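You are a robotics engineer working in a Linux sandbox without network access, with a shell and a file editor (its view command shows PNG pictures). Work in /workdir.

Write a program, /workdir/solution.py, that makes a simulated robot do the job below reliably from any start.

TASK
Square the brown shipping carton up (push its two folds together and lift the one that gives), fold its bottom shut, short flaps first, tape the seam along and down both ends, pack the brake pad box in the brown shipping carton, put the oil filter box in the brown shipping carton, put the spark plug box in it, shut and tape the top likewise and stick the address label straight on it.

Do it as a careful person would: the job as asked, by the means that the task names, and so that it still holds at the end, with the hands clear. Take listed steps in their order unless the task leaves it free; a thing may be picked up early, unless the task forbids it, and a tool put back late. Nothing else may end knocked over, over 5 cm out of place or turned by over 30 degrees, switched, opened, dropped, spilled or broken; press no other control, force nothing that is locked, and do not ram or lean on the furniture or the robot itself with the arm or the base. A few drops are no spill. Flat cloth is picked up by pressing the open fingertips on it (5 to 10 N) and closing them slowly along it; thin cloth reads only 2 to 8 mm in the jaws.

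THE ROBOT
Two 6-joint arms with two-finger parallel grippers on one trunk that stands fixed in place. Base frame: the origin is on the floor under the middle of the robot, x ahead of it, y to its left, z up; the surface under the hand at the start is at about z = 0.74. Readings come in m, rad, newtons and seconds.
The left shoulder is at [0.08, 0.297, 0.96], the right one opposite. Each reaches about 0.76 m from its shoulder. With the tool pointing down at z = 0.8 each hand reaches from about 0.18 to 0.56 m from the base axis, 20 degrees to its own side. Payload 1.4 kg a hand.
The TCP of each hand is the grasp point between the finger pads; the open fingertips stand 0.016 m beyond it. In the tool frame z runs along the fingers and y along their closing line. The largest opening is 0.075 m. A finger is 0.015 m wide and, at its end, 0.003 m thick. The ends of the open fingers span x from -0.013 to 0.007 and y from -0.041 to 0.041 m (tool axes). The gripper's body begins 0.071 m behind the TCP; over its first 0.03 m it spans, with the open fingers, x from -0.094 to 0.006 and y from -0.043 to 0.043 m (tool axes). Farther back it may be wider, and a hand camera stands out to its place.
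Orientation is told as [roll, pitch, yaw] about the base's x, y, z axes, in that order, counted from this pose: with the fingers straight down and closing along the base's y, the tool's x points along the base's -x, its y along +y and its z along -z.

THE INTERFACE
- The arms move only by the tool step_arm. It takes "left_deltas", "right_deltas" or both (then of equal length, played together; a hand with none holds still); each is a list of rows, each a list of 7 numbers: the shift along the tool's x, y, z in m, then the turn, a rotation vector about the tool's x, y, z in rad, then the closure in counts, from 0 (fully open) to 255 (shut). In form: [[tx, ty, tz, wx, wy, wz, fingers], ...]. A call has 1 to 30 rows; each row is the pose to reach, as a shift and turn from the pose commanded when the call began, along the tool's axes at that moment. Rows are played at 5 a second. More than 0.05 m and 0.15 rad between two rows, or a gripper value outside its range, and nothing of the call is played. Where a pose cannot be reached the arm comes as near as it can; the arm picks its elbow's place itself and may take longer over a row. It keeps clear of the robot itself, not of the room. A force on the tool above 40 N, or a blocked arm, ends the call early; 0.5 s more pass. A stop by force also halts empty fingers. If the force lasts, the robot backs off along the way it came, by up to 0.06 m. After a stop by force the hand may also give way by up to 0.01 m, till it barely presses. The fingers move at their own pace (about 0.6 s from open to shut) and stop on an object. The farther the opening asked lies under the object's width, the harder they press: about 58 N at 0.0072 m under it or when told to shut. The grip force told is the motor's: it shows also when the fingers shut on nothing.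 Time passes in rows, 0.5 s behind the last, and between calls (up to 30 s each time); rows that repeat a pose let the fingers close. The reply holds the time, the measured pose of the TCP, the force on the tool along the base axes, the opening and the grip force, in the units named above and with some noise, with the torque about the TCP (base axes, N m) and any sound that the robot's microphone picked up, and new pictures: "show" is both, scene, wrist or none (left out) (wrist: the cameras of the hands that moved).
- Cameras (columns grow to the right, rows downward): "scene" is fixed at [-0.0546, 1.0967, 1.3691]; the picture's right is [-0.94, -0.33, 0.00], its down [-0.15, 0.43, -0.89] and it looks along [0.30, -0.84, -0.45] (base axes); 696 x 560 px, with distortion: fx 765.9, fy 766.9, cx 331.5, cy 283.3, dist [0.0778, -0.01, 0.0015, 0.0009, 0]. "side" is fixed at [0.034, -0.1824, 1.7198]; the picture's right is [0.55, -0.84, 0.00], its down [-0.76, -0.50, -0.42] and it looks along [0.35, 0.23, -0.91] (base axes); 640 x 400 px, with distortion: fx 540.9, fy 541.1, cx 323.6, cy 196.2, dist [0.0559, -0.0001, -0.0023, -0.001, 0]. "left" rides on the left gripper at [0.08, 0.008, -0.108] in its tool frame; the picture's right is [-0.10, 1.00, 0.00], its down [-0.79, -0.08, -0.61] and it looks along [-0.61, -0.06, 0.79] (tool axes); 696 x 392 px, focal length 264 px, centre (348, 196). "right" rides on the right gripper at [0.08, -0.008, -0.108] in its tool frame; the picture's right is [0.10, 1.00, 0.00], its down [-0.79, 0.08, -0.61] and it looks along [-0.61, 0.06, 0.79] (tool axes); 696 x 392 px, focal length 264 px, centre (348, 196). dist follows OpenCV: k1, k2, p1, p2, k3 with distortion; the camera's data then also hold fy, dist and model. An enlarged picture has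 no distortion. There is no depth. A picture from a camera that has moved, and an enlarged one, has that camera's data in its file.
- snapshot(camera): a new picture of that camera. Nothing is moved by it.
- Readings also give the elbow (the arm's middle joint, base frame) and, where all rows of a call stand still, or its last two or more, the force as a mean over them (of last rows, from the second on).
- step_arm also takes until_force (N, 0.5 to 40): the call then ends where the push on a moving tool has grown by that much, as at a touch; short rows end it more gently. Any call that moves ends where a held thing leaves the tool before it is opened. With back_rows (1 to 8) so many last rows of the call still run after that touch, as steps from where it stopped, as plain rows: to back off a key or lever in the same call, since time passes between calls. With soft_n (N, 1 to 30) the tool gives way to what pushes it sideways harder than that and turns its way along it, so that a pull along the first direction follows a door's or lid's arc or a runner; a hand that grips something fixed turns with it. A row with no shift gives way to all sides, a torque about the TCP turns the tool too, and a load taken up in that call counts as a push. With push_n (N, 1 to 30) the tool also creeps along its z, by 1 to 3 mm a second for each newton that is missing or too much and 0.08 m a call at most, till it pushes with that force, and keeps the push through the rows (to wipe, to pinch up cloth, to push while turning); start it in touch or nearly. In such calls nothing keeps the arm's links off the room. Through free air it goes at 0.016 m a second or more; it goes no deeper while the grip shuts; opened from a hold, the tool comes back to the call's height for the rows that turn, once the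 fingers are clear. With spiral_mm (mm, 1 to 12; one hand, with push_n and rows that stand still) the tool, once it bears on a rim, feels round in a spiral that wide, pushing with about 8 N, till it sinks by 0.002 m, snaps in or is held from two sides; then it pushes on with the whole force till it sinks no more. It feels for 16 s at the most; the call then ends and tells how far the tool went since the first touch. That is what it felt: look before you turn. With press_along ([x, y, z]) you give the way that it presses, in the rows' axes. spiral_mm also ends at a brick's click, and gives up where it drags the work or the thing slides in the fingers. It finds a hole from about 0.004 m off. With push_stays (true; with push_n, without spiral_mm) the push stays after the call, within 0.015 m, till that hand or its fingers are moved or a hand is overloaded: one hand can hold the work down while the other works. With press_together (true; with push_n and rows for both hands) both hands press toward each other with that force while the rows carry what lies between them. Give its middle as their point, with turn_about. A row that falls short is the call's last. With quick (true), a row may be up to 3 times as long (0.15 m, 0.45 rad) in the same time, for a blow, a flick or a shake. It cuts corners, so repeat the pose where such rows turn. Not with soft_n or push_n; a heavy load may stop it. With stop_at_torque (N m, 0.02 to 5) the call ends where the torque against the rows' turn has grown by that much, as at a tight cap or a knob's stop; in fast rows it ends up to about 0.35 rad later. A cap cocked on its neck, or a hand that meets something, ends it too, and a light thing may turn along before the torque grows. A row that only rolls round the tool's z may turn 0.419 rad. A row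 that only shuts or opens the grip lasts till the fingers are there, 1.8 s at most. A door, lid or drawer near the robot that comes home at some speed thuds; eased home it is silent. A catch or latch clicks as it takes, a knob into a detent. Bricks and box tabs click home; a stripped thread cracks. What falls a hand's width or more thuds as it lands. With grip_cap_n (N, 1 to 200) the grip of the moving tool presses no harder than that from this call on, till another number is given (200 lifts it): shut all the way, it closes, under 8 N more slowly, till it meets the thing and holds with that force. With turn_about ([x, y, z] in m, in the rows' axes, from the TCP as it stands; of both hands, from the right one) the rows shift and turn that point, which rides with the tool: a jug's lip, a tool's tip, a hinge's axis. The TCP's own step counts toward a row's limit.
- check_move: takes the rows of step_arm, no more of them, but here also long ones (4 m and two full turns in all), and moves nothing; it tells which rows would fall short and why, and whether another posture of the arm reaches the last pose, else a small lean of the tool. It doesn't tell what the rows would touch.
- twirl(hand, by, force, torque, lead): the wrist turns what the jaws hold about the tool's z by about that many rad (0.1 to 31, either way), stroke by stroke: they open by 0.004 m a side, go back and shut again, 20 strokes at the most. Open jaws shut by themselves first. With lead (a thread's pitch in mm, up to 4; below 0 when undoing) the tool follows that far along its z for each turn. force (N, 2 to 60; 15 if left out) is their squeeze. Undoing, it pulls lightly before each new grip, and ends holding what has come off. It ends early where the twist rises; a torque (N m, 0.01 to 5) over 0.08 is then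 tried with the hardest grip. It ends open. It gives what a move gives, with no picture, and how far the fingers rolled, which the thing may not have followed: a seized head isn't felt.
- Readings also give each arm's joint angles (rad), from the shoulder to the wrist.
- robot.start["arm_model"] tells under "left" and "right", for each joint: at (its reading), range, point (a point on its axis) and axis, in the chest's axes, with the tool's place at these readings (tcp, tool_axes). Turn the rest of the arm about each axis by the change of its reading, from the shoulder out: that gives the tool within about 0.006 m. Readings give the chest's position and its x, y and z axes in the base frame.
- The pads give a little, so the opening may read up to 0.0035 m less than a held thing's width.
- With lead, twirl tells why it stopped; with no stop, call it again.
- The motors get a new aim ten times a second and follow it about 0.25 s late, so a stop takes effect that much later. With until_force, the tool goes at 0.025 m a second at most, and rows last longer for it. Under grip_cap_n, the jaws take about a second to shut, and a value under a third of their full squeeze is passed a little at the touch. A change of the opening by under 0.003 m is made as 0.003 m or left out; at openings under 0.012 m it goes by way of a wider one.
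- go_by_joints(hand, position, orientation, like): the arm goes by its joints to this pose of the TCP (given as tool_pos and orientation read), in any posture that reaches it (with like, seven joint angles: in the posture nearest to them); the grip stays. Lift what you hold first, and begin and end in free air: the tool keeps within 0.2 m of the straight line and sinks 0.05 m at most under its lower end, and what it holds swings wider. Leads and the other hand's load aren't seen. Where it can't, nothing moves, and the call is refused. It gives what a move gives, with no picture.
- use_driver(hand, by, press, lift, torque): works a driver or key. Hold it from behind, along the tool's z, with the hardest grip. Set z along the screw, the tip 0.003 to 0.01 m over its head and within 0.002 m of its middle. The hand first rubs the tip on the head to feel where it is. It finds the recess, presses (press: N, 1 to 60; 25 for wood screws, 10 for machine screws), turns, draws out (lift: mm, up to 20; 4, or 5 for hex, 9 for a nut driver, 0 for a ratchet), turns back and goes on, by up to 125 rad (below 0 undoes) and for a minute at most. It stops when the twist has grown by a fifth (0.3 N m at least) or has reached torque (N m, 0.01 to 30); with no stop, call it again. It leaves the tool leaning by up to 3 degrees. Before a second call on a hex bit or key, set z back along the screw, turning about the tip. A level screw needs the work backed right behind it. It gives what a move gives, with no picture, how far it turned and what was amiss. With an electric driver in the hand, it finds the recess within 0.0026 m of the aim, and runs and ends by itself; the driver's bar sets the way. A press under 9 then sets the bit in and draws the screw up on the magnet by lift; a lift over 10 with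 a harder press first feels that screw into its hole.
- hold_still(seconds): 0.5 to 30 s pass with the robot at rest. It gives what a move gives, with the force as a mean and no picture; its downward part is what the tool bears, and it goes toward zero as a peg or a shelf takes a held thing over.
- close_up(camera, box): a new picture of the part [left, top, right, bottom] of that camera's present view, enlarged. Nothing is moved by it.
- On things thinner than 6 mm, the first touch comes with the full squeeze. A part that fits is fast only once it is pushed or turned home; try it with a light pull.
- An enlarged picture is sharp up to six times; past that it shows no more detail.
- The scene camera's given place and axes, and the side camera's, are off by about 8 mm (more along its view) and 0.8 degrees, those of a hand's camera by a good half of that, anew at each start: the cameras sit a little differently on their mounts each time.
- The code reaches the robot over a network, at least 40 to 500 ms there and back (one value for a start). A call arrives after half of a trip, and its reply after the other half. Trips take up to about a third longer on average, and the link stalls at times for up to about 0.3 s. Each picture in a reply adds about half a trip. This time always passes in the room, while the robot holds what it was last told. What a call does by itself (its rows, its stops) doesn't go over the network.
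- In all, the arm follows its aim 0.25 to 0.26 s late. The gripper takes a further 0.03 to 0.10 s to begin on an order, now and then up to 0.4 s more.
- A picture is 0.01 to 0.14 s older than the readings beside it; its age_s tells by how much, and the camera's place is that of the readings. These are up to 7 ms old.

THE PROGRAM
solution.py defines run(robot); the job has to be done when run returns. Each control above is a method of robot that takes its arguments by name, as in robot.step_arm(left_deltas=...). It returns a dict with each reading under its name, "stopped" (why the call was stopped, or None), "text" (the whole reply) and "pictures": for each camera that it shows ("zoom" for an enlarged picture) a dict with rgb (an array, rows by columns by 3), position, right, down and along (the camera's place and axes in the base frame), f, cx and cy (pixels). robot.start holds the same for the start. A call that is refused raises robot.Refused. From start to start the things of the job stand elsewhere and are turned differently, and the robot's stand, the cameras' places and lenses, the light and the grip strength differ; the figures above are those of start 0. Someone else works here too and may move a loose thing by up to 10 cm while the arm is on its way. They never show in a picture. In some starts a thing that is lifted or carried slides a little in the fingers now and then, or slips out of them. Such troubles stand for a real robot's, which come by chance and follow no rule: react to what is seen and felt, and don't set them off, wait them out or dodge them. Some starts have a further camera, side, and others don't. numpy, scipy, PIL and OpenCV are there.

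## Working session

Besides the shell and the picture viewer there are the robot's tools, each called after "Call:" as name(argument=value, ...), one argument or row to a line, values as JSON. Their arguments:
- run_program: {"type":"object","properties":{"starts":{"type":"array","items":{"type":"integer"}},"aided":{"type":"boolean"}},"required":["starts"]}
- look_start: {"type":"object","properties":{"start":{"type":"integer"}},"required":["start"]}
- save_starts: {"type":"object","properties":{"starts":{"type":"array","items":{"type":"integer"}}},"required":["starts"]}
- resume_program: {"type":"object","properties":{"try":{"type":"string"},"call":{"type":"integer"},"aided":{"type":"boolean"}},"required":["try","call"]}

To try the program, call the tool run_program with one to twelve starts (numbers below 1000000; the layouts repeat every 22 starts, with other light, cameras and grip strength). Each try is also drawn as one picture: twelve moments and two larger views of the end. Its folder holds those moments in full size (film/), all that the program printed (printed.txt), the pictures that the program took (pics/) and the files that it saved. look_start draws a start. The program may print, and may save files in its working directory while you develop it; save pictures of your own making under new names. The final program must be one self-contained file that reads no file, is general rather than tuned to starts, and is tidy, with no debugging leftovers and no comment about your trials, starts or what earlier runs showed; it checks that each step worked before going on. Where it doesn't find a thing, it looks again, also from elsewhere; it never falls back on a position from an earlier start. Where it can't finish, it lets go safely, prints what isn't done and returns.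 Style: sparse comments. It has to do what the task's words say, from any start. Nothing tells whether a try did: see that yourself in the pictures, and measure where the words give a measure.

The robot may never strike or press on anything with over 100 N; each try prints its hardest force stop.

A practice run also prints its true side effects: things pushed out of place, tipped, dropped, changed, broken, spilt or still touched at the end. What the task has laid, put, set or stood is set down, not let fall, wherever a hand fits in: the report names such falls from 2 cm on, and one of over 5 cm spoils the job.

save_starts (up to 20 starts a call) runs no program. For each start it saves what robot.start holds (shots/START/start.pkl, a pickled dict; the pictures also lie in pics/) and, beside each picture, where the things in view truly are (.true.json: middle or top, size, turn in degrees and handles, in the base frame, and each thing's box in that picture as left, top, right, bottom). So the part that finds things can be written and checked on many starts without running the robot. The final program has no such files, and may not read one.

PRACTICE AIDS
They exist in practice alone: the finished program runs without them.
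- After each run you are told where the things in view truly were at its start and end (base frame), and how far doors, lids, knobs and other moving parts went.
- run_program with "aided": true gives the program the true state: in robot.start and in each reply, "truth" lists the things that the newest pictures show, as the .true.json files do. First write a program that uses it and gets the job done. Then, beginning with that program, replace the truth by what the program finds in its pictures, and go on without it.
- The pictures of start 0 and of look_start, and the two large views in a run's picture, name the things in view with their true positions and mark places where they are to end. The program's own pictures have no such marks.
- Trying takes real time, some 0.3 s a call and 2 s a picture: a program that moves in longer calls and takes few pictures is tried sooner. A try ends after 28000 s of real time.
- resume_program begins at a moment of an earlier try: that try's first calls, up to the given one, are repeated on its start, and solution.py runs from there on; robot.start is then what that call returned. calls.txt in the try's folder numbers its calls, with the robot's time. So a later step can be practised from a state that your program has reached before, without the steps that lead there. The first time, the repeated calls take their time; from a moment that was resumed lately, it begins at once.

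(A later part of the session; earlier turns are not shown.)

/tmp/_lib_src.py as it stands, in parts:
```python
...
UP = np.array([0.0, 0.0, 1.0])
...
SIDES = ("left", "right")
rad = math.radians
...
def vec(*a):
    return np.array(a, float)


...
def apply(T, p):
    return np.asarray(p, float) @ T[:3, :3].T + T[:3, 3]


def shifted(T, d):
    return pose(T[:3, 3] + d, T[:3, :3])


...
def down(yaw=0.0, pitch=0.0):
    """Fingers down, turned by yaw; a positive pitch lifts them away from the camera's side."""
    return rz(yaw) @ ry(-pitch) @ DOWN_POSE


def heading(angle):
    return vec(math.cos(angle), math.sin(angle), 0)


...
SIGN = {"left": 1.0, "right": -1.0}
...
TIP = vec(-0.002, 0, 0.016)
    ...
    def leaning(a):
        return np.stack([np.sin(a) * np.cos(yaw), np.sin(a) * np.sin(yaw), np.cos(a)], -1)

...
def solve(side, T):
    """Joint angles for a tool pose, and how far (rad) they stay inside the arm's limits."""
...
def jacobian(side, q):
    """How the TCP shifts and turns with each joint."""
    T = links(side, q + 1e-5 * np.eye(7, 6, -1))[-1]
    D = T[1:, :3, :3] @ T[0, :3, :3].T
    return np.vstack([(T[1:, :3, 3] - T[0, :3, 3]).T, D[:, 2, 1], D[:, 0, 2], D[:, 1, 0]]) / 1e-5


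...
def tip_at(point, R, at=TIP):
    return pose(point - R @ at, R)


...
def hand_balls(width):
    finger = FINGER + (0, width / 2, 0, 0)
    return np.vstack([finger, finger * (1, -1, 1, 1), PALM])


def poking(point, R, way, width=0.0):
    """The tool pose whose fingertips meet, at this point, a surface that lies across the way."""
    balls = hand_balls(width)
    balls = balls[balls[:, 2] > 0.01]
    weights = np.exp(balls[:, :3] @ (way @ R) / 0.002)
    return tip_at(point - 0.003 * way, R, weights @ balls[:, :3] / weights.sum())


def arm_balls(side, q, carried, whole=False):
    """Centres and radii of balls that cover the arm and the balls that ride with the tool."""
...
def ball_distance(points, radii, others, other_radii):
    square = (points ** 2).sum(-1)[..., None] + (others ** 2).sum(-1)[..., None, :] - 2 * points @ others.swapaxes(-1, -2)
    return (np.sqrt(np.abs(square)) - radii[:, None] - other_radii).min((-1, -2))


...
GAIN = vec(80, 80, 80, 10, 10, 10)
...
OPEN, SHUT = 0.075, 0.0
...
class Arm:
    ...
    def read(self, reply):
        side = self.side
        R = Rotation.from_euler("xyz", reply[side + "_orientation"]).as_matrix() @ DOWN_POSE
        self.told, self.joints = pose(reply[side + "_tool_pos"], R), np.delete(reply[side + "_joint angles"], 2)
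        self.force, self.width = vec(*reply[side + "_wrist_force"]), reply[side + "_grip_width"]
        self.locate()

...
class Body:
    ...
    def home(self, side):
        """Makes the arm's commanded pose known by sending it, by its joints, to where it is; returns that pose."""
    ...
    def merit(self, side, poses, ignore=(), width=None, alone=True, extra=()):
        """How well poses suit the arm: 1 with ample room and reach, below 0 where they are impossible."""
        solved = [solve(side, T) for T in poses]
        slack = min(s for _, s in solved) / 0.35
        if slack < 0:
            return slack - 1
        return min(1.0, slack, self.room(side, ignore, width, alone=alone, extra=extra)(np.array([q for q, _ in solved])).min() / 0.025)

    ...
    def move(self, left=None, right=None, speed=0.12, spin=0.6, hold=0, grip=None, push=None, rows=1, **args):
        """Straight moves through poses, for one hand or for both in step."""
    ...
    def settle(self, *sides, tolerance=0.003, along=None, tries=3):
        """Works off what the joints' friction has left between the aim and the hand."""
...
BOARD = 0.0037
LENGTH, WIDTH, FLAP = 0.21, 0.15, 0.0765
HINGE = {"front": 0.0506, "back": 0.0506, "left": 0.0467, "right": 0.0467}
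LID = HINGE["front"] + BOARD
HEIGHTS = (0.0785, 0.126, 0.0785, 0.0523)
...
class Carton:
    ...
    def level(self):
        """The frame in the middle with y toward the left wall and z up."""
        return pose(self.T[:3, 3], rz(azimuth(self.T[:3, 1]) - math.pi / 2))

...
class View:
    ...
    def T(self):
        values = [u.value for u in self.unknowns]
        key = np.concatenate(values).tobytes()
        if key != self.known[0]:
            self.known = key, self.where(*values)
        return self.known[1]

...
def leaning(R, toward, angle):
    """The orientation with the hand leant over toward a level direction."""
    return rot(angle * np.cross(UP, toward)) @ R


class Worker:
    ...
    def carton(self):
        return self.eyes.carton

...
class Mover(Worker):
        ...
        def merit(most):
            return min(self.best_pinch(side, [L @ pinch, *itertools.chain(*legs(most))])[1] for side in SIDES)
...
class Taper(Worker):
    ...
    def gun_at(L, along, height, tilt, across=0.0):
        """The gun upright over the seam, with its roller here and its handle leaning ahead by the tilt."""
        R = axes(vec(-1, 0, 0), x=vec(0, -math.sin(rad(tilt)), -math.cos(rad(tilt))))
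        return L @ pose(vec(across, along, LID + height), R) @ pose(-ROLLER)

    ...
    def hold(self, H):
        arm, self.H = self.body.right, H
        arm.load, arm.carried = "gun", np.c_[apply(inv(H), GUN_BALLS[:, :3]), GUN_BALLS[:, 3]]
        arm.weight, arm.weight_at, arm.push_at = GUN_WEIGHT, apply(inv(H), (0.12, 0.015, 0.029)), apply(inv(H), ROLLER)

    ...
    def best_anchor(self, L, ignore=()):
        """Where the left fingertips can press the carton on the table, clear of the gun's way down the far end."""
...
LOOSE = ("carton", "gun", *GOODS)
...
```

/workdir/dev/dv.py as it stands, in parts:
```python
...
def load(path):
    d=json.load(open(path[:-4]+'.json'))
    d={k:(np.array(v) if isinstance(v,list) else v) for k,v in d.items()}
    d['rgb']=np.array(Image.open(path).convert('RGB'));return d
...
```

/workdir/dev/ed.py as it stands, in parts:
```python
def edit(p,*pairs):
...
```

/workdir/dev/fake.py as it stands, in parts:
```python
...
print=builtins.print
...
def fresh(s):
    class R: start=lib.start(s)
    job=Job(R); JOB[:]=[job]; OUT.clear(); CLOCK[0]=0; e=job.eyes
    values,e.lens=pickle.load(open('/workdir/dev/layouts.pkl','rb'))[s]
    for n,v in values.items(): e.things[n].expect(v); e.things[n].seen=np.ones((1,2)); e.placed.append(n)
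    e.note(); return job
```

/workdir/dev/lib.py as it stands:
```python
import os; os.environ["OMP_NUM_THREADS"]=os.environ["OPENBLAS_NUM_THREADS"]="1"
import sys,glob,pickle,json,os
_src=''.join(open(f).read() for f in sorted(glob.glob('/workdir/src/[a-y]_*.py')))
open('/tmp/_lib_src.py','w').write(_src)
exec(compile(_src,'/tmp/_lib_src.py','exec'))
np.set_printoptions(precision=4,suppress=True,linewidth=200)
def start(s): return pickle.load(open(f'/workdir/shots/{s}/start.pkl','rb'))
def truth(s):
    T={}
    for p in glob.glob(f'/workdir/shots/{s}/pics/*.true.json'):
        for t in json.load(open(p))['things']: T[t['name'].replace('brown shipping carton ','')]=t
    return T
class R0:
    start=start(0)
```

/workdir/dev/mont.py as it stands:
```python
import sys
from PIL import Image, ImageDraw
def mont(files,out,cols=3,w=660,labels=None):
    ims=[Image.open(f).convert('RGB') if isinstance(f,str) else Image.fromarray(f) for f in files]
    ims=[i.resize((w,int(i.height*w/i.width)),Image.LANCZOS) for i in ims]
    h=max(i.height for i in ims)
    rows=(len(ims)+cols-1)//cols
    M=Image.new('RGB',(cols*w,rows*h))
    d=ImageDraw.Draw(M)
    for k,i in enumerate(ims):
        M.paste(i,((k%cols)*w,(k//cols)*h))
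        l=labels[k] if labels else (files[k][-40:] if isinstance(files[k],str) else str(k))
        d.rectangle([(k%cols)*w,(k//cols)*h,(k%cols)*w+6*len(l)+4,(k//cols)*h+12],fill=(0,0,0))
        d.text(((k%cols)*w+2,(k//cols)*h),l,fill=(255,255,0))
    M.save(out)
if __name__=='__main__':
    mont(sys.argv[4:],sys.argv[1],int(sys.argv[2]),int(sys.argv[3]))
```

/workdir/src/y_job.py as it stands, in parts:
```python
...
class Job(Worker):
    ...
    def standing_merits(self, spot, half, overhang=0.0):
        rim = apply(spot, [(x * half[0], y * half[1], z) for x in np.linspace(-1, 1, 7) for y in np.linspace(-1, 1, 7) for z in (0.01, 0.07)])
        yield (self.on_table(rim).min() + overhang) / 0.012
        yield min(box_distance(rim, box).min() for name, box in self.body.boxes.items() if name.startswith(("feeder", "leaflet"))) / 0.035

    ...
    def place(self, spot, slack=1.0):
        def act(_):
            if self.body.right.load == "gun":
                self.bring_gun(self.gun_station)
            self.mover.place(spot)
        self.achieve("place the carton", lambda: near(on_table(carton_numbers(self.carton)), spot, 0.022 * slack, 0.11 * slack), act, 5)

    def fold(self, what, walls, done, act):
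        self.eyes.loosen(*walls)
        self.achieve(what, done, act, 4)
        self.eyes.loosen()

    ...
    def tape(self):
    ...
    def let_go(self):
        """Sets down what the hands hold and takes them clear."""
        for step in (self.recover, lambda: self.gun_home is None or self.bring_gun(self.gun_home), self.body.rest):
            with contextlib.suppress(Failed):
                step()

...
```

```bash
cd /workdir/dev; cat > q6.py <<'E'
from fake import *
FAM=list(itertools.product((-90,-105,-75,-60),(25,38,50,60),(-15,-8),(0,0.015,0.03),(45,55,62)))
SP=[S for _,S in pickle.load(open('/tmp/q5.pkl','rb'))[1]]
def strained(side,T,push):
    q=solve(side,T)[0]; return q+1.06*jacobian(side,q).T@np.r_[push,np.cross(T[:3,:3]@TIP,push)]/GAIN
def one(s):
    job=fresh(s); body=job.body; out=[]
    for h in HEIGHTS[1::2]:
        L=shifted(SP[s],h*UP)
        facing=lambda hand,a:L[:3,:3]@vec(SIGN[hand]*math.cos(a),0,math.sin(a))
        point=lambda hand,a,r:apply(L,(SIGN[hand]*(WIDTH+BOARD)/2,0,HINGE["front"]))+r*facing(hand,a+math.pi/2)
        for yaw,pitch,lean,dy,rp in FAM:
            R=L[:3,:3]@leaning(down(rad(yaw),rad(pitch)),vec(1,0,0),rad(lean))
            Tl=tip_at(point('left',0,0)+dy*L[:3,1],R,vec(-0.004,-0.012,-0.008))
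            d=[];TR=[]
            for a in (0.3,0.6,0.9,1.2):
                Tr=poking(point('right',a+0.14,0.06),L[:3,:3]@down(0,rad(rp)),-facing('right',a),0.06); TR.append(Tr)
                B=[arm_balls('left',strained('left',Tl,-10*math.cos(a)/math.cos(rad(35))*facing('left',rad(35))),hand_balls(0),True),arm_balls('right',strained('right',Tr,-10*facing('right',a)),hand_balls(0.06),True)]
                d.append(ball_distance(*B[0],*B[1])[0])
            out.append((min(d),body.merit('left',[Tl],LOOSE,0),body.merit('right',TR,LOOSE,0.06)))
    return np.reshape(out,(2,-1,3))
from multiprocessing import Pool
R=np.concatenate(Pool(2).map(one,[2,4,5,6,14,16,20,21],1))
W=R.min(0)
for rp in (45,55,62):
  print('right pitch',rp,'merit',W[[f[4]==rp for f in FAM],2].min().round(2))
  for dy in (0,0.015,0.03):
    I=[i for i,f in enumerate(FAM) if f[4]==rp and f[3]==dy]
    I=sorted(I,key=lambda i:-min(W[i,0]/0.04,W[i,1]*1.5))[:4]
    print(' ',dy,*[f'{FAM[i][:3]} {W[i,0]:.3f}/{W[i,1]:.1f}' for i in I])
for f,w in zip(FAM,W):
    if f[2:]==(-15,0.015,55): print(f[:2],w.round(3),end=' ')
E
python3 q6.py
```

```text
right pitch 45 merit 1.0
  0 (-105, 60, -8) 0.005/1.0 (-105, 50, -8) -0.002/1.0 (-90, 38, -8) -0.002/0.8 (-75, 38, -8) -0.002/0.9
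  0.015 (-105, 60, -8) 0.010/1.0 (-90, 60, -8) 0.004/1.0 (-105, 60, -15) 0.004/1.0 (-90, 60, -15) -0.000/1.0
  0.03 (-105, 60, -8) 0.022/1.0 (-105, 60, -15) 0.018/1.0 (-90, 60, -8) 0.015/1.0 (-90, 60, -15) 0.013/1.0
right pitch 55 merit 1.0
  0 (-105, 60, -8) 0.013/1.0 (-105, 50, -8) 0.008/1.0 (-105, 38, -8) 0.006/0.4 (-90, 38, -8) 0.005/0.8
  0.015 (-105, 60, -8) 0.018/1.0 (-90, 60, -8) 0.011/1.0 (-105, 50, -8) 0.008/1.0 (-105, 60, -15) 0.007/1.0
  0.03 (-105, 60, -8) 0.027/1.0 (-105, 60, -15) 0.020/1.0 (-90, 60, -8) 0.019/1.0 (-105, 50, -8) 0.014/1.0
right pitch 62 merit 0.93
  0 (-105, 60, -8) 0.017/1.0 (-105, 50, -8) 0.013/1.0 (-105, 38, -8) 0.011/0.4 (-90, 38, -8) 0.010/0.8
  0.015 (-105, 60, -8) 0.022/1.0 (-90, 60, -8) 0.015/1.0 (-105, 50, -8) 0.014/1.0 (-105, 60, -15) 0.011/1.0
  0.03 (-105, 60, -8) 0.031/1.0 (-90, 60, -8) 0.022/1.0 (-105, 60, -15) 0.022/1.0 (-105, 50, -8) 0.019/1.0
(-90, 25) [-0.003 -1.433  1.   ] (-90, 38) [-0.006  1.     1.   ] (-90, 50) [-0.006  1.     1.   ] (-90, 60) [0.002 1.    1.   ] (-105, 25) [-0.007 -1.693  1.   ] (-105, 38) [-0.003  0.964  1.   ] (-105, 50) [-0.004  1.     1.   ] (-105, 60) [0.007 1.    1.   ] (-75, 25) [-0.003 -1.31   1.   ] (-75, 38) [-0.005  1.     1.   ] (-75, 50) [-0.012  1.     1.   ] (-75, 60) [-0.004  1.     1.   ] (-60, 25) [-0.004 -1.342  1.   ] (-60, 38) [-0.011  1.     1.   ] (-60, 50) [-0.019  1.     1.   ] (-60, 60) [-0.014  1.     1.   ] 
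```

```bash
cd /workdir/dev; python3 - <<'E'
s=open('q6.py').read()
s=s.replace("(-90,-105,-75,-60),(25,38,50,60),(-15,-8),(0,0.015,0.03),(45,55,62)","(-90,),(0,12,25,38,50),(55,45,35),(0,),(45,)")
s=s.replace("R,vec(-0.004,-0.012,-0.008))","R,vec(-0.002,0,0.008))").replace("hand_balls(0),","hand_balls(0.03),").replace("LOOSE,0),","LOOSE,0.03),").replace("[Tl]","[Tl,shifted(Tl,0.025*facing('left',0.6))]")
s=s[:s.index('for rp in')]+"for i,(f,w) in enumerate(zip(FAM,W)): print(f[1:3],w.round(3),R[:,i,1].round(1))\n"
open('q7.py','w').write(s)
E
python3 q7.py
```

```text
(0, 55) [ 0.048 -7.525  1.   ] [-3.8 -3.4 -4.8 -4.4 -5.4 -5.  -7.5 -7.2 -6.4 -6.  -5.  -4.6 -4.1 -3.7 -3.8 -3.4]
(0, 45) [ 0.039 -7.16   1.   ] [-3.4 -2.9 -4.4 -3.9 -5.1 -4.5 -7.2 -6.7 -6.  -5.5 -4.6 -4.1 -3.8 -3.3 -3.4 -2.9]
(0, 35) [ 0.026 -6.842  1.   ] [-3.1 -2.5 -4.  -3.4 -4.8 -4.2 -6.8 -6.3 -5.7 -5.1 -4.3 -3.6 -3.6 -3.  -3.1 -2.5]
(12, 55) [ 0.05  -5.841  1.   ] [-2.2 -1.7 -3.3 -2.8 -3.7 -3.2 -5.8 -5.4 -4.8 -4.3 -3.4 -3.  -2.3 -1.8 -2.2 -1.7]
(12, 45) [ 0.049 -5.503  1.   ] [-1.8 -1.2 -2.9 -2.3 -3.4 -2.8 -5.5 -5.  -4.4 -3.8 -3.  -2.4 -2.1 -1.5 -1.8 -1.2]
(12, 35) [ 0.035 -5.209  1.   ] [-1.6  0.2 -2.5 -1.8 -3.1 -2.5 -5.2 -4.6 -4.1 -3.4 -2.7 -2.  -2.  -1.3 -1.6  0.2]
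(25, 55) [ 0.048 -3.635  1.   ] [ 0.9  1.  -1.3  0.2 -1.5  0.  -3.6 -3.2 -2.6 -2.1 -1.3  0.2  0.9  1.   0.9  1. ]
(25, 45) [ 0.047 -3.442  1.   ] [ 1.   1.   0.   0.7 -1.4  0.3 -3.4 -2.9 -2.4 -1.8 -1.1  0.6  1.   1.   1.   1. ]
(25, 35) [ 0.04  -3.238  1.   ] [ 1.   1.   0.4  1.  -1.2  0.5 -3.2 -2.6 -2.1 -1.4  0.2  1.   1.   1.   1.   1. ]
(38, 55) [ 0.058 -1.242  1.   ] [ 1.   1.   1.   1.   1.   1.  -1.2  0.2  0.8  1.   1.   1.   1.   1.   1.   1. ]
(38, 45) [ 0.051 -1.235  1.   ] [ 1.   1.   1.   1.   1.   1.  -1.2  0.3  0.8  1.   1.   1.   1.   1.   1.   1. ]
(38, 35) [ 0.04  -1.149  1.   ] [ 1.   1.   1.   1.   1.   1.  -1.1  0.5  0.9  1.   1.   1.   1.   1.   1.   1. ]
(50, 55) [0.054 1.    1.   ] [1. 1. 1. 1. 1. 1. 1. 1. 1. 1. 1. 1. 1. 1. 1. 1.]
(50, 45) [0.049 1.    1.   ] [1. 1. 1. 1. 1. 1. 1. 1. 1. 1. 1. 1. 1. 1. 1. 1.]
(50, 35) [0.042 1.    1.   ] [1. 1. 1. 1. 1. 1. 1. 1. 1. 1. 1. 1. 1. 1. 1. 1.]
```

```bash
cd /workdir/dev; cat ed.py; python3 - <<'E'
from ed import edit
edit('c',('''            for side in rows:
                self.arm[side].command = self.arm[side].told if reply["stopped"] else self.home(side)
''','''            for side in SIDES if reply["stopped"] else fine:
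                fine.setdefault(side, [self.arm[side].command] * max(map(len, fine.values())))
                self.arm[side].command = self.arm[side].told if reply["stopped"] else self.home(side)
'''),
('''not any(self.arm[side].load for side in rows if side + " hand" in why))''','''not any(self.arm[side].load for side in SIDES if side + " hand" in why))'''))
edit('i',('''        body.move(right=[shifted(beside, lift * UP), shifted(hook, -0.002 * inward)], push={"left": -3 * UP}, speed=0.03)
        body.move(right=shifted(hook, -0.007 * inward), speed=0.03, hold=1)
        body.settle("right", tolerance=0.0012, along=UP, tries=5 * flat)
        angle, force = start, 8.0
        for _ in range(16):
            aim = angle + min(angle - start, rad(20)) / 2 + rad(1.5) * (force > 8)
''','''        body.move(right=[shifted(beside, lift * UP), shifted(hook, -0.013 * inward)], push={"left": -3 * UP}, speed=0.03, hold=1)
        body.settle("right", tolerance=0.002, along=UP, tries=3 * flat)
        body.move(right=shifted(hook, -0.002 * inward), speed=0.03)
        body.move(right=shifted(hook, -0.007 * inward), speed=0.03, hold=1)
        body.settle("right", tolerance=0.0012, along=UP, tries=5 * flat)
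        angle, aim, force = start, start, 8.0
        for _ in range(16):
'''),
('''            before, angle = angle, math.atan2(fold[2], -fold[1])
            reach = np.linalg.norm(fold[1:]) - WIDTH
''','''            angle, reach = math.atan2(fold[2], -fold[1]), np.linalg.norm(fold[1:]) - WIDTH
'''),
('''            force = min(force + 3.5, 26) if angle < rad(12) or reach > 0.004 else max(force - 4, 12)
''','''            aim = min(max(aim, 1.5 * angle - start / 2) + rad(1.5), angle + rad(11.5))
            force = min(force + 3.5, 29) if angle < rad(15) or reach > 0.004 else max(force - 4, 12)
'''),
('''        span = {"left": SHUT, "right": 0.06}
''',''),
('''        on_hinge = mate == "left" and backed > rad(35)
''','''        on_hinge = mate == "left" and backed > rad(35)
        span = {"left": 0.032 if on_hinge else SHUT, "right": 0.06}
'''),
('''                return tip_at(point(mate, 0, 0) + off * facing(mate, rad(35)), R, vec(-0.004, -0.012, -0.008))
''','''                return poking(point(mate, 0, 0) + (off - 0.006) * facing(mate, rad(35)), R, -facing(mate, rad(35)), span[mate])
'''),
('''((-90, -105, -75), (25, 12, 38, 50), (-15, -8))''','''((-90,), (25, 38, 50), (55, 45))'''),
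("once that is folded, on its hinge","once that is folded, astride its hinge"))
edit('j',('''    ANCHORS = [tip_at(vec(0.05, 0.02, LID), leaning(down(rad(spin)), heading(rad(way)), rad(lean)))
               for lean in (62, 52, 70) for way in (30, 10, 50) for spin in (-90, -135, -45)]
''','''    ANCHORS = [tip_at(vec(0.05, along, LID), leaning(down(rad(spin)), heading(rad(way)), rad(lean)))
               for along in (0.02, 0.06) for lean in (62, 70) for way in (30, 50) for spin in (-90, -135, -45)]
'''),
('''    def anchor(self, L):''','''    def merits(self, L, ignore):
        body, arm = self.body, self.body.right
        way = [self.gun_at(L, *row[:3]) @ self.GRASP for row in ((-0.15, -0.047, 0), self.NEAR_HALF[0], self.FAR_END[-1], self.CUT[-1])]
        empty = not arm.load
        if empty:
            self.hold(self.GRASP)
        merits = body.merit("right", way, ignore, 0.022), self.best_anchor(L, ignore)[1], body.merit("left", [L @ self.HOLD], ignore)
        if empty:
            arm.let_go()
        return merits

    def anchor(self, L):'''))
edit('y',('''        body, taper = self.body, self.taper
        yield from self.standing_merits(spot, (0.08, 0.11), 0.035)
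        for height in HEIGHTS[1::2]:
            L = shifted(spot, height * UP)…            frames = [''','''        yield from self.standing_merits(spot, (0.08, 0.11), 0.035)
        for height in HEIGHTS[1::2]:
            yield from self.taper.merits(shifted(spot, height * UP), LOOSE)
            frames = ['''),
('''                self.place(self.tape_spot, 1.5)
                self.taper.tape()''','''                self.place(self.tape_spot, 1.5 if min(self.taper.merits(self.carton.level(), LOOSE)) > 0.45 else 0.5)
                self.taper.tape()'''))
E
grep -n "def taping_merits" -A9 ../src/y_job.py; sed -n 205,222p ../runs/055_start2/out.txt | cut -c1-150; cat ../src/k_pack.py ../src/l_label.py
```

```text
def edit(p,*pairs):
    import glob
    p=glob.glob('/workdir/src/'+p+'_*.py')[0] if len(p)==1 else '/workdir/'+p
    s=open(p).read()
    for a,b in pairs:
        if '…' in a:
            x,y=a.split('…'); i=s.index(x); j=s.index(y,i+len(x))+len(y) if y else len(s); s=s[:i]+b+s[j:]
        else:
            assert a in s,(p,a); s=s.replace(a,b)
    open(p,'w').write(s)
43:    def taping_merits(self, spot):
44-        yield from self.standing_merits(spot, (0.08, 0.11), 0.035)
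45-        for height in HEIGHTS[1::2]:
46-            yield from self.taper.merits(shifted(spot, height * UP), LOOSE)
47-            frames = [shifted(blend(self.turn_spot, spot, t), (height + rise) * UP) for t, rise in ((0, 0.015), (0.5, 0.04), (0.75, 0.04), (1, 0.015))]
48-            yield from (self.mover.best_pinch(side, frames, LOOSE)[1] for side in SIDES)
49-
50-    def station_merits(self, S):
51-        balls = apply(S, GUN_BALLS[:, :3])
52-        yield self.on_table(balls[5:]).min() / 0.02
see 42 #473 brake pad box 0.87 2 0 0 1s
see 43 #485 carton 0.85 2 0 0 0 0 0 0 0 1 0 0 0 0 2s
#488 inside le=[-2  0 -2] re=[0 1 1]: th=87 lt=-23 rt=-20 c=[413  17 792] yaw=-2 turn=-90 tilt=-0 FL=[-7  6 -2] FR=[ 4 -1  2]
set down [ 0.0019 -0.0047  0.0044]
#493 packed le=[-1  1 -3] re=[0 1 1]: th=87 lt=-22 rt=-19 c=[407   8 792] yaw=-0 turn=-90 tilt=-0 FL=[ 3 -3  1] FR=[1 0 1]
see 44 #497 carton 0.83 2 0 0 0 0 1 0 -1 0 0 0 0 0 2s
inside brake pad box 0.6826923076923077 0.09840201850294365
MARK 19_pack 497 t 674.0
inside oil filter box 0.0 0.09251471825063078
see 45 #504 oil filter box 0.81 3 0 0 1s
trying to pack the oil filter box: the jaws missed the oil filter box
see 46 #518 carton 0.88 2 0 0 0 0 0 0 -1 0 0 0 0 0 2s
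see 46 #518 oil filter box 0.69 2 0 0 1s
inside oil filter box 0.0 0.0
see 47 #524 oil filter box 0.87 2 1 0 1s
see 48 #535 carton 0.81 2 0 0 1 0 1 0 -1 0 0 0 0 0 2s
#539 inside le=[-1  0 -1] re=[-1  0 -1]: th=87 lt=-23 rt=-19 c=[407   8 792] yaw=-1 turn=-90 tilt=-0 FL=[ 7 -6 -1] FR=[-1 -1 -3]
set down [-0.0001 -0.0015  0.0067]


# ---------------------------------------------------------------- the goods

class Packer(Worker):
    # Where each box goes: across and along the carton, the hand's pitch in degrees, and the grip's offset from its middle.
    PLACES = {"brake pad box": (-0.034, 0.048, -15, 0.003), "oil filter box": (0.038, -0.012, 0, 0.0),
              "spark plug box": (-0.026, -0.054, 15, -0.015)}

    @staticmethod
    def grasps(name, pitches, offset=0.0):
        """Tool poses that take a box across its width, in its frame on the table."""
        size = GOODS[name]
        turns = range(4) if size[0] == size[1] else (0, 2)
        return [pose(R=rz(k * math.pi / 2)) @ tip_at(vec(offset, 0, max(0.011, size[2] - 0.02)), down(0, rad(pitch)))
                for pitch in pitches for k in turns]

    def packing_grasps(self, name):
        return self.grasps(name, self.PLACES[name][2:3], self.PLACES[name][3])

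    def ease(self, side, name, T):
        return self.body.merit(side, [T, shifted(T, 0.06 * UP)], ("table", name), min(OPEN, GOODS[name][1] + 0.03))

    def handy(self, name, P, spot):
        """How well the left hand could take the box here once the open carton stands on the spot."""
        carton = shifted(spot, 0.15 * UP), vec(0.08, 0.165, 0.02)
        return max(self.body.merit("left", [P @ H, shifted(P @ H, 0.06 * UP)], ("table", "carton", name), OPEN, extra=[carton])
                   for H in self.packing_grasps(name))

    def pick(self, side, name, H, skew=0.0):
        """Takes a box; with a skew, the closing jaws turn it by that much."""
        body, arm, size = self.body, self.body.arm[side], GOODS[name]
        opening, reach, askew = min(OPEN, size[1] + 0.03), (size[0] - size[1]) / 2, pose(R=rz(skew)) @ H
        self.approach(name, **{side: shifted(self.eyes.pose(name) @ askew, 0.06 * UP)}, grip={side: opening})
        T = self.eyes.pose(name) @ askew
        body.move(**{side: [shifted(T, 0.045 * UP), shifted(T, 0.002 * UP)]}, speed=0.08, hold=1)
        body.settle(side)
        if abs(body.grip(side, SHUT, 12) - size[1]) > 0.008:
            body.grip(side, opening)
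            raise Failed(f"the jaws missed the {name}")
        self.eyes.take(name)
        self.H, arm.load = H, name
        arm.carried = np.array([(*apply(inv(H), (x, 0, size[2] / 2)), size[1] * 0.6) for x in (-reach, 0, reach)])
        body.move(**{side: shifted(T, 0.05 * UP)})

    def set_down(self, side, name, T):
        """Lowers the box until it stands, lets go and draws the fingers out."""
        body = self.body
        body.move(**{side: shifted(T, 0.012 * UP)}, speed=0.06)
        body.touch(side, -0.025 * UP)
        print('set down', body.arm[side].pose[:3, 3] - T[:3, 3])  # dev
        body.arm[side].let_go()
        body.grip(side, GOODS[name][1] + 0.01)
        body.move(**{side: eased(side, shifted(body.arm[side].aim, 0.055 * UP))}, speed=0.08)

    def plan_shift(self, name, goals):
        """The hand, grasp, skew and the earliest of the goals with which a box is moved best, and their merit."""
        T, plans = self.eyes.pose(name), []
        for skew, lean, side in itertools.product((0, 0.2, -0.2, 0.38, -0.38), (0, 0.15, -0.15), SIDES):
            for H in pose(0.013 * UP, rx(lean)) @ pose(-0.012 * UP) @ self.grasps(name, (0, 15, -15, 30, 45, 58)):
                plans.append((min(self.ease(side, name, T @ pose(R=rz(skew)) @ H), 0.6 - abs(skew) / 2 - abs(lean)), side, H, skew))
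        best = None, 0.0
        for merit, side, H, skew in sorted(plans, key=lambda plan: -plan[0])[:12]:
            if merit > best[1] + 0.05:
                P, merit = choose(goals, lambda P: [self.ease(side, name, P @ H)], merit)
                best = max(best, ((side, H, skew, P), merit), key=lambda plan: plan[1])
        return best

    def shift_box(self, name, side, H, skew, P):
        print('shift', name, side, skew, P[:3, 3])  # dev
        self.pick(side, name, H, skew)
        self.put_on_table(side, name, P)

    def put_on_table(self, side, name, P):
        self.body.go(**{side: shifted(P @ self.H, 0.05 * UP)})
        self.set_down(side, name, P @ self.H)
        self.eyes.put(name, P)
        self.eyes.look(name)

    def inside(self, name):
        """Whether the box has left the table and the hand, and the last pictures show its colour in the carton."""
        floor = np.mgrid[-0.07:0.071:0.005, -0.1:0.101:0.005, 0:1].reshape(3, -1).T + (GOODS[name][2] - HINGE["left"]) * UP
        shown = self.eyes.showing(apply(self.carton.level(), floor), COLOURS[self.eyes.things[name].prisms[0].colour])
        share = (shown.filled(0) > 0.6).sum() * 0.005 ** 2 / GOODS[name][:2].prod()
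        print('inside', name, share, shown.mask.mean())  # dev
        return name not in (*self.eyes.placed, self.body.left.load) and share > 0.15

    def lowered(self, L, name, share, height):
        """The left hand with a box at this height over the carton's floor, and by this share of the way out to its side."""
        across, along, _, _ = self.PLACES[name]
        R = leaning(rz(rad(-90)), vec(-1, 0, 0), share * across * 5)
        return eased("left", L @ pose((share * across, along, height - HINGE["left"]), R) @ self.packing_grasps(name)[0])

    def pack(self, name):
        body = self.body
        if body.left.load != name:
            self.pick("left", name, max(self.packing_grasps(name), key=lambda H: self.ease("left", name, self.eyes.pose(name) @ H)))
        self.approach("carton", left=self.lowered(self.carton.level(), name, 0.2, 0.2))
        at = functools.partial(self.lowered, self.carton.level(), name)
        body.move(left=[at(0.2, 0.14), at(0.2, 0.085)], speed=0.08)
        body.move(left=at(1, 0.055), speed=0.05, hold=1)
        body.settle("left")
        self.check('inside')
        self.set_down("left", name, at(1, 0))
        body.move(left=[at(0.2, height) for height in (0.085, 0.14, 0.2)], speed=0.1)
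        self.check('packed')


# ---------------------------------------------------------------- the label

class Labeller(Worker):
    THIRD, PINCHED = LABEL[0] / 3, 0.024
    SPOT = pose((-0.024, 0.004, LID), rz(rad(90)))

    @staticmethod
    def pointing(pitch):
        """The hand pointing ahead and down with one finger over the other."""
        return axes(vec(math.cos(pitch), 0, -math.sin(pitch)), y=UP)

    def taking(self, pitch):
        """Poses in front of the label's free end, round it, holding it, and away with it."""
        R, crease = self.pointing(pitch), vec(-0.026 - self.THIRD / 2, 0, FEEDER[2])
        held = crease - self.PINCHED * R[:, 2]
        points = [crease - (self.PINCHED + 0.028, 0, 0), crease - (self.PINCHED, 0, 0), held, held + (-0.02, 0, 0.04), held + (-0.02, 0, 0.12)]
        return [self.eyes.pose("feeder") @ tip_at(p, R) for p in points]

    def laying(self, M, pitch):
        """Poses that land the label's hanging end and then lay it flat round the middle of the frame."""
        R = self.pointing(pitch)
        points = [vec(LABEL[0] / 2 - 2 * self.THIRD * math.cos(a), 0, 2 * self.THIRD * math.sin(a)) - self.PINCHED * R[:, 2]
                  for a in np.linspace(pitch + rad(17), 0, 5)]
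        return [M @ tip_at(p, R) for p in [points[0] + 0.03 * UP] + points]

    def seen_on(self, T, half):
        """The points of a level rectangle that look like the label, in its frame, and their share of the label's area."""
        points = np.mgrid[-half[0]:half[0]:0.003, -half[1]:half[1]:0.003, 0:1].reshape(3, -1).T
        shown = self.eyes.showing(apply(T, points), "white")
        print('label seen', (shown > 0.5).sum() * 0.003 ** 2 / LABEL[:2].prod(), shown.mask.mean())  # dev
        return points[shown.filled(0) > 0.5], (shown.filled(0) > 0.5).sum() * 0.003 ** 2 / LABEL[:2].prod()

    def stuck(self):
        points, share = self.seen_on(shifted(self.carton.level(), LID * UP), (WIDTH / 2, LENGTH / 2))
        if share > 0.3:  # dev
            way = np.linalg.svd(points - points.mean(0), False)[2][0]  # dev
            print('label at', points.mean(0), deg(wrap(azimuth(way) - math.pi / 2, math.pi)))  # dev
        return not self.body.right.load and share > 0.3

    def take(self):
        body = self.body
        pitch, merit = body.best("right", np.radians([30, 38, 46, 54, 62]), self.taking, ignore=("feeder",), width=0.035)
        print('label', deg(pitch), merit)  # dev
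        self.approach("feeder", right=self.taking(pitch)[0], grip={"right": 0.035})
        self.seen_on(self.eyes.pose("feeder") @ pose((-0.0265, 0, FEEDER[2])), LABEL / 2)  # dev
        _, around, holding, *away = self.taking(pitch)
        body.move(right=around, speed=0.03, hold=1)
        body.move(right=holding, grip={"right": SHUT}, rows=3, hold=4)
        body.move(right=away, speed=0.05)
        body.right.load, body.right.carried = "label", np.array([(0, -0.015, 0.07, 0.045)])
        self.eyes.snap()  # dev
        self.seen_on(self.eyes.pose("feeder") @ pose((-0.0265, 0, FEEDER[2])), LABEL / 2)  # dev

    def stick(self):
        body = self.body
        if not body.right.load:
            self.take()
        M = self.carton.level() @ self.SPOT
        pitch, merit = body.best("right", np.radians([38, 30, 46]), lambda pitch: self.laying(M, pitch), ignore=("carton",), width=0.012)
        print('lay', deg(pitch), merit)  # dev
        self.approach("carton", right=self.laying(M, pitch)[0])
        M = self.carton.level() @ self.SPOT
        lowering = self.laying(M, pitch)
        body.move(right=lowering, speed=0.03, hold=1)
        body.right.let_go()
        self.check('laid')
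        spots = [apply(M, (k * self.THIRD, side * 0.018, 0)) for k in (0, 1, -1) for side in (1, -1)]
        options = [leaning(down(rad(yaw), rad(pitch)), M[:3, 0], rad(lean)) for lean in (20, 0, 35) for yaw in (-40, -90, 0) for pitch in (15, 35)]
        R, merit = body.best("left", options, lambda R: [tip_at(p + 0.02 * UP, R) for p in spots[:4]], ignore=("carton",), width=0, alone=False)
        print('press', merit)  # dev
        body.go(left=tip_at(spots[0] + 0.03 * UP, R), grip={"left": SHUT})
        for k, spot in enumerate(spots):
            body.move(left=tip_at(spot + 0.015 * UP, R))
            body.move(left=tip_at(spot, R), push={"left": -6 * UP}, speed=0.03, hold=2)
            if k == 1:
                body.grip("right", 0.012)
                body.move(right=shifted(body.right.aim, -0.035 * M[:3, 0] + 0.005 * UP), speed=0.03)
                body.move(right=shifted(body.right.aim, -0.05 * M[:3, 0] + 0.06 * UP))
            body.move(left=tip_at(spot + 0.015 * UP, R), push={"left": STILL})
        self.check('stuck')
        body.rest()
```

```bash
cd /workdir/dev; python3 lg.py ../runs/055_start2 505 511 left oil | cut -c1-200; python3 lg.py ../runs/055_start5 502 507 left oil | cut -c1-200; grep -h "^label\|^lay\|^press" ../runs/055_start2/out.txt; python3 mont.py /tmp/m.png 3 520 ../runs/055_start{2,16,5}/film/11* 2>&1 | tail -1; ls ../runs/055_start2/pics | tail -4
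```

```text
505 step t=686.4 n=5 | l tip=[0.445 0.517 0.78 ] e=[-5  0 16] F=[ 4  2 11] w=0.075 g=0.1 | oil filte [0.396, 0.497, 0.761] y151.0 t0  
506 step t=687.5 n=2 | l tip=[0.445 0.517 0.779] e=[-4 -1 15] F=[ 3  1 17] w=0.075 g=0.1 | oil filte [0.396, 0.497, 0.761] y151.0 t0  
507 step t=688.5 n=2 | l tip=[0.445 0.516 0.778] e=[-5 -1 14] F=[ 0  0 21] w=0.075 g=0.1 | oil filte [0.396, 0.497, 0.761] y151.0 t0  
508 step t=689.5 n=2 | l tip=[0.445 0.516 0.778] e=[-5 -1 14] F=[-2  0 21] w=0.075 g=0.1 | oil filte [0.396, 0.497, 0.761] y151.0 t0  
509 step t=696.4 n=5 | l tip=[0.432 0.501 0.777] e=[-17 -16  13] F=[-4 -3 22] w=0.0177 g=10.7 | oil filte [0.396, 0.499, 0.761] y151.0 t0  
510 step t=698.4 n=5 | l tip=[0.447 0.522 0.779] e=[-2  5 15] F=[ 1  0 22] w=0.0748 g=0.0 | oil filte [0.396, 0.498, 0.76] y151.0 t0  
511 go_b t=699.2 n=0 | l tip=[0.447 0.522 0.779] e=[-2  5 15] F=[ 0  0 21] w=0.0748 g=0.0 | oil filte [0.396, 0.498, 0.76] y151.0 t0  
502 step t=732.9 n=5 | l tip=[0.384 0.494 0.768] e=[0 1 4] F=[0 0 2] w=0.0751 g=0.0 | oil filte [0.383, 0.493, 0.761] y89.0 t0  
503 step t=734.0 n=2 | l tip=[0.384 0.494 0.764] e=[0 1 0] F=[-4 -2  0] w=0.0751 g=0.0 | oil filte [0.383, 0.493, 0.761] y89.0 t0  
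504 step t=737.5 n=5 | l tip=[0.387 0.495 0.763] e=[ 3  2 -1] F=[-4 -2  2] w=0.0493 g=7.4 | oil filte [0.383, 0.495, 0.761] y90.0 t0  
505 step t=738.6 n=2 | l tip=[0.39  0.496 0.815] e=[7 3 3] F=[-1  0 -1] w=0.0479 g=0.1 | oil filte [0.399, 0.497, 0.761] y87.0 t0  
506 step t=740.0 n=21 | l tip=[0.39  0.489 0.816] e=[   2  492 -151] F=[-1  0 -2] w=0.0272 g=0.1 | oil filte [0.399, 0.497, 0.761] y87.0 t0  stopped in row 1 (left hand): the held thing left the tool;
507 go_b t=740.9 n=0 | l tip=[0.39  0.489 0.816] e=[0 0 0] F=[-1  0  0] w=0.0143 g=0.1 | oil filte [0.399, 0.497, 0.761] y87.0 t0  
label seen 0.0 0.0
label 29.999999999999996 1.0
label seen 1.0211218836565097 0.0
label seen 0.14854570637119113 0.2236842105263158
lay 38.0 1.0
press 1.0
label seen 0.986842105263158 0.0
label at [-0.0255  0.0067  0.    ] 2.9563404285386636
914_left.json
914_left.png
915_side.json
915_side.png
```

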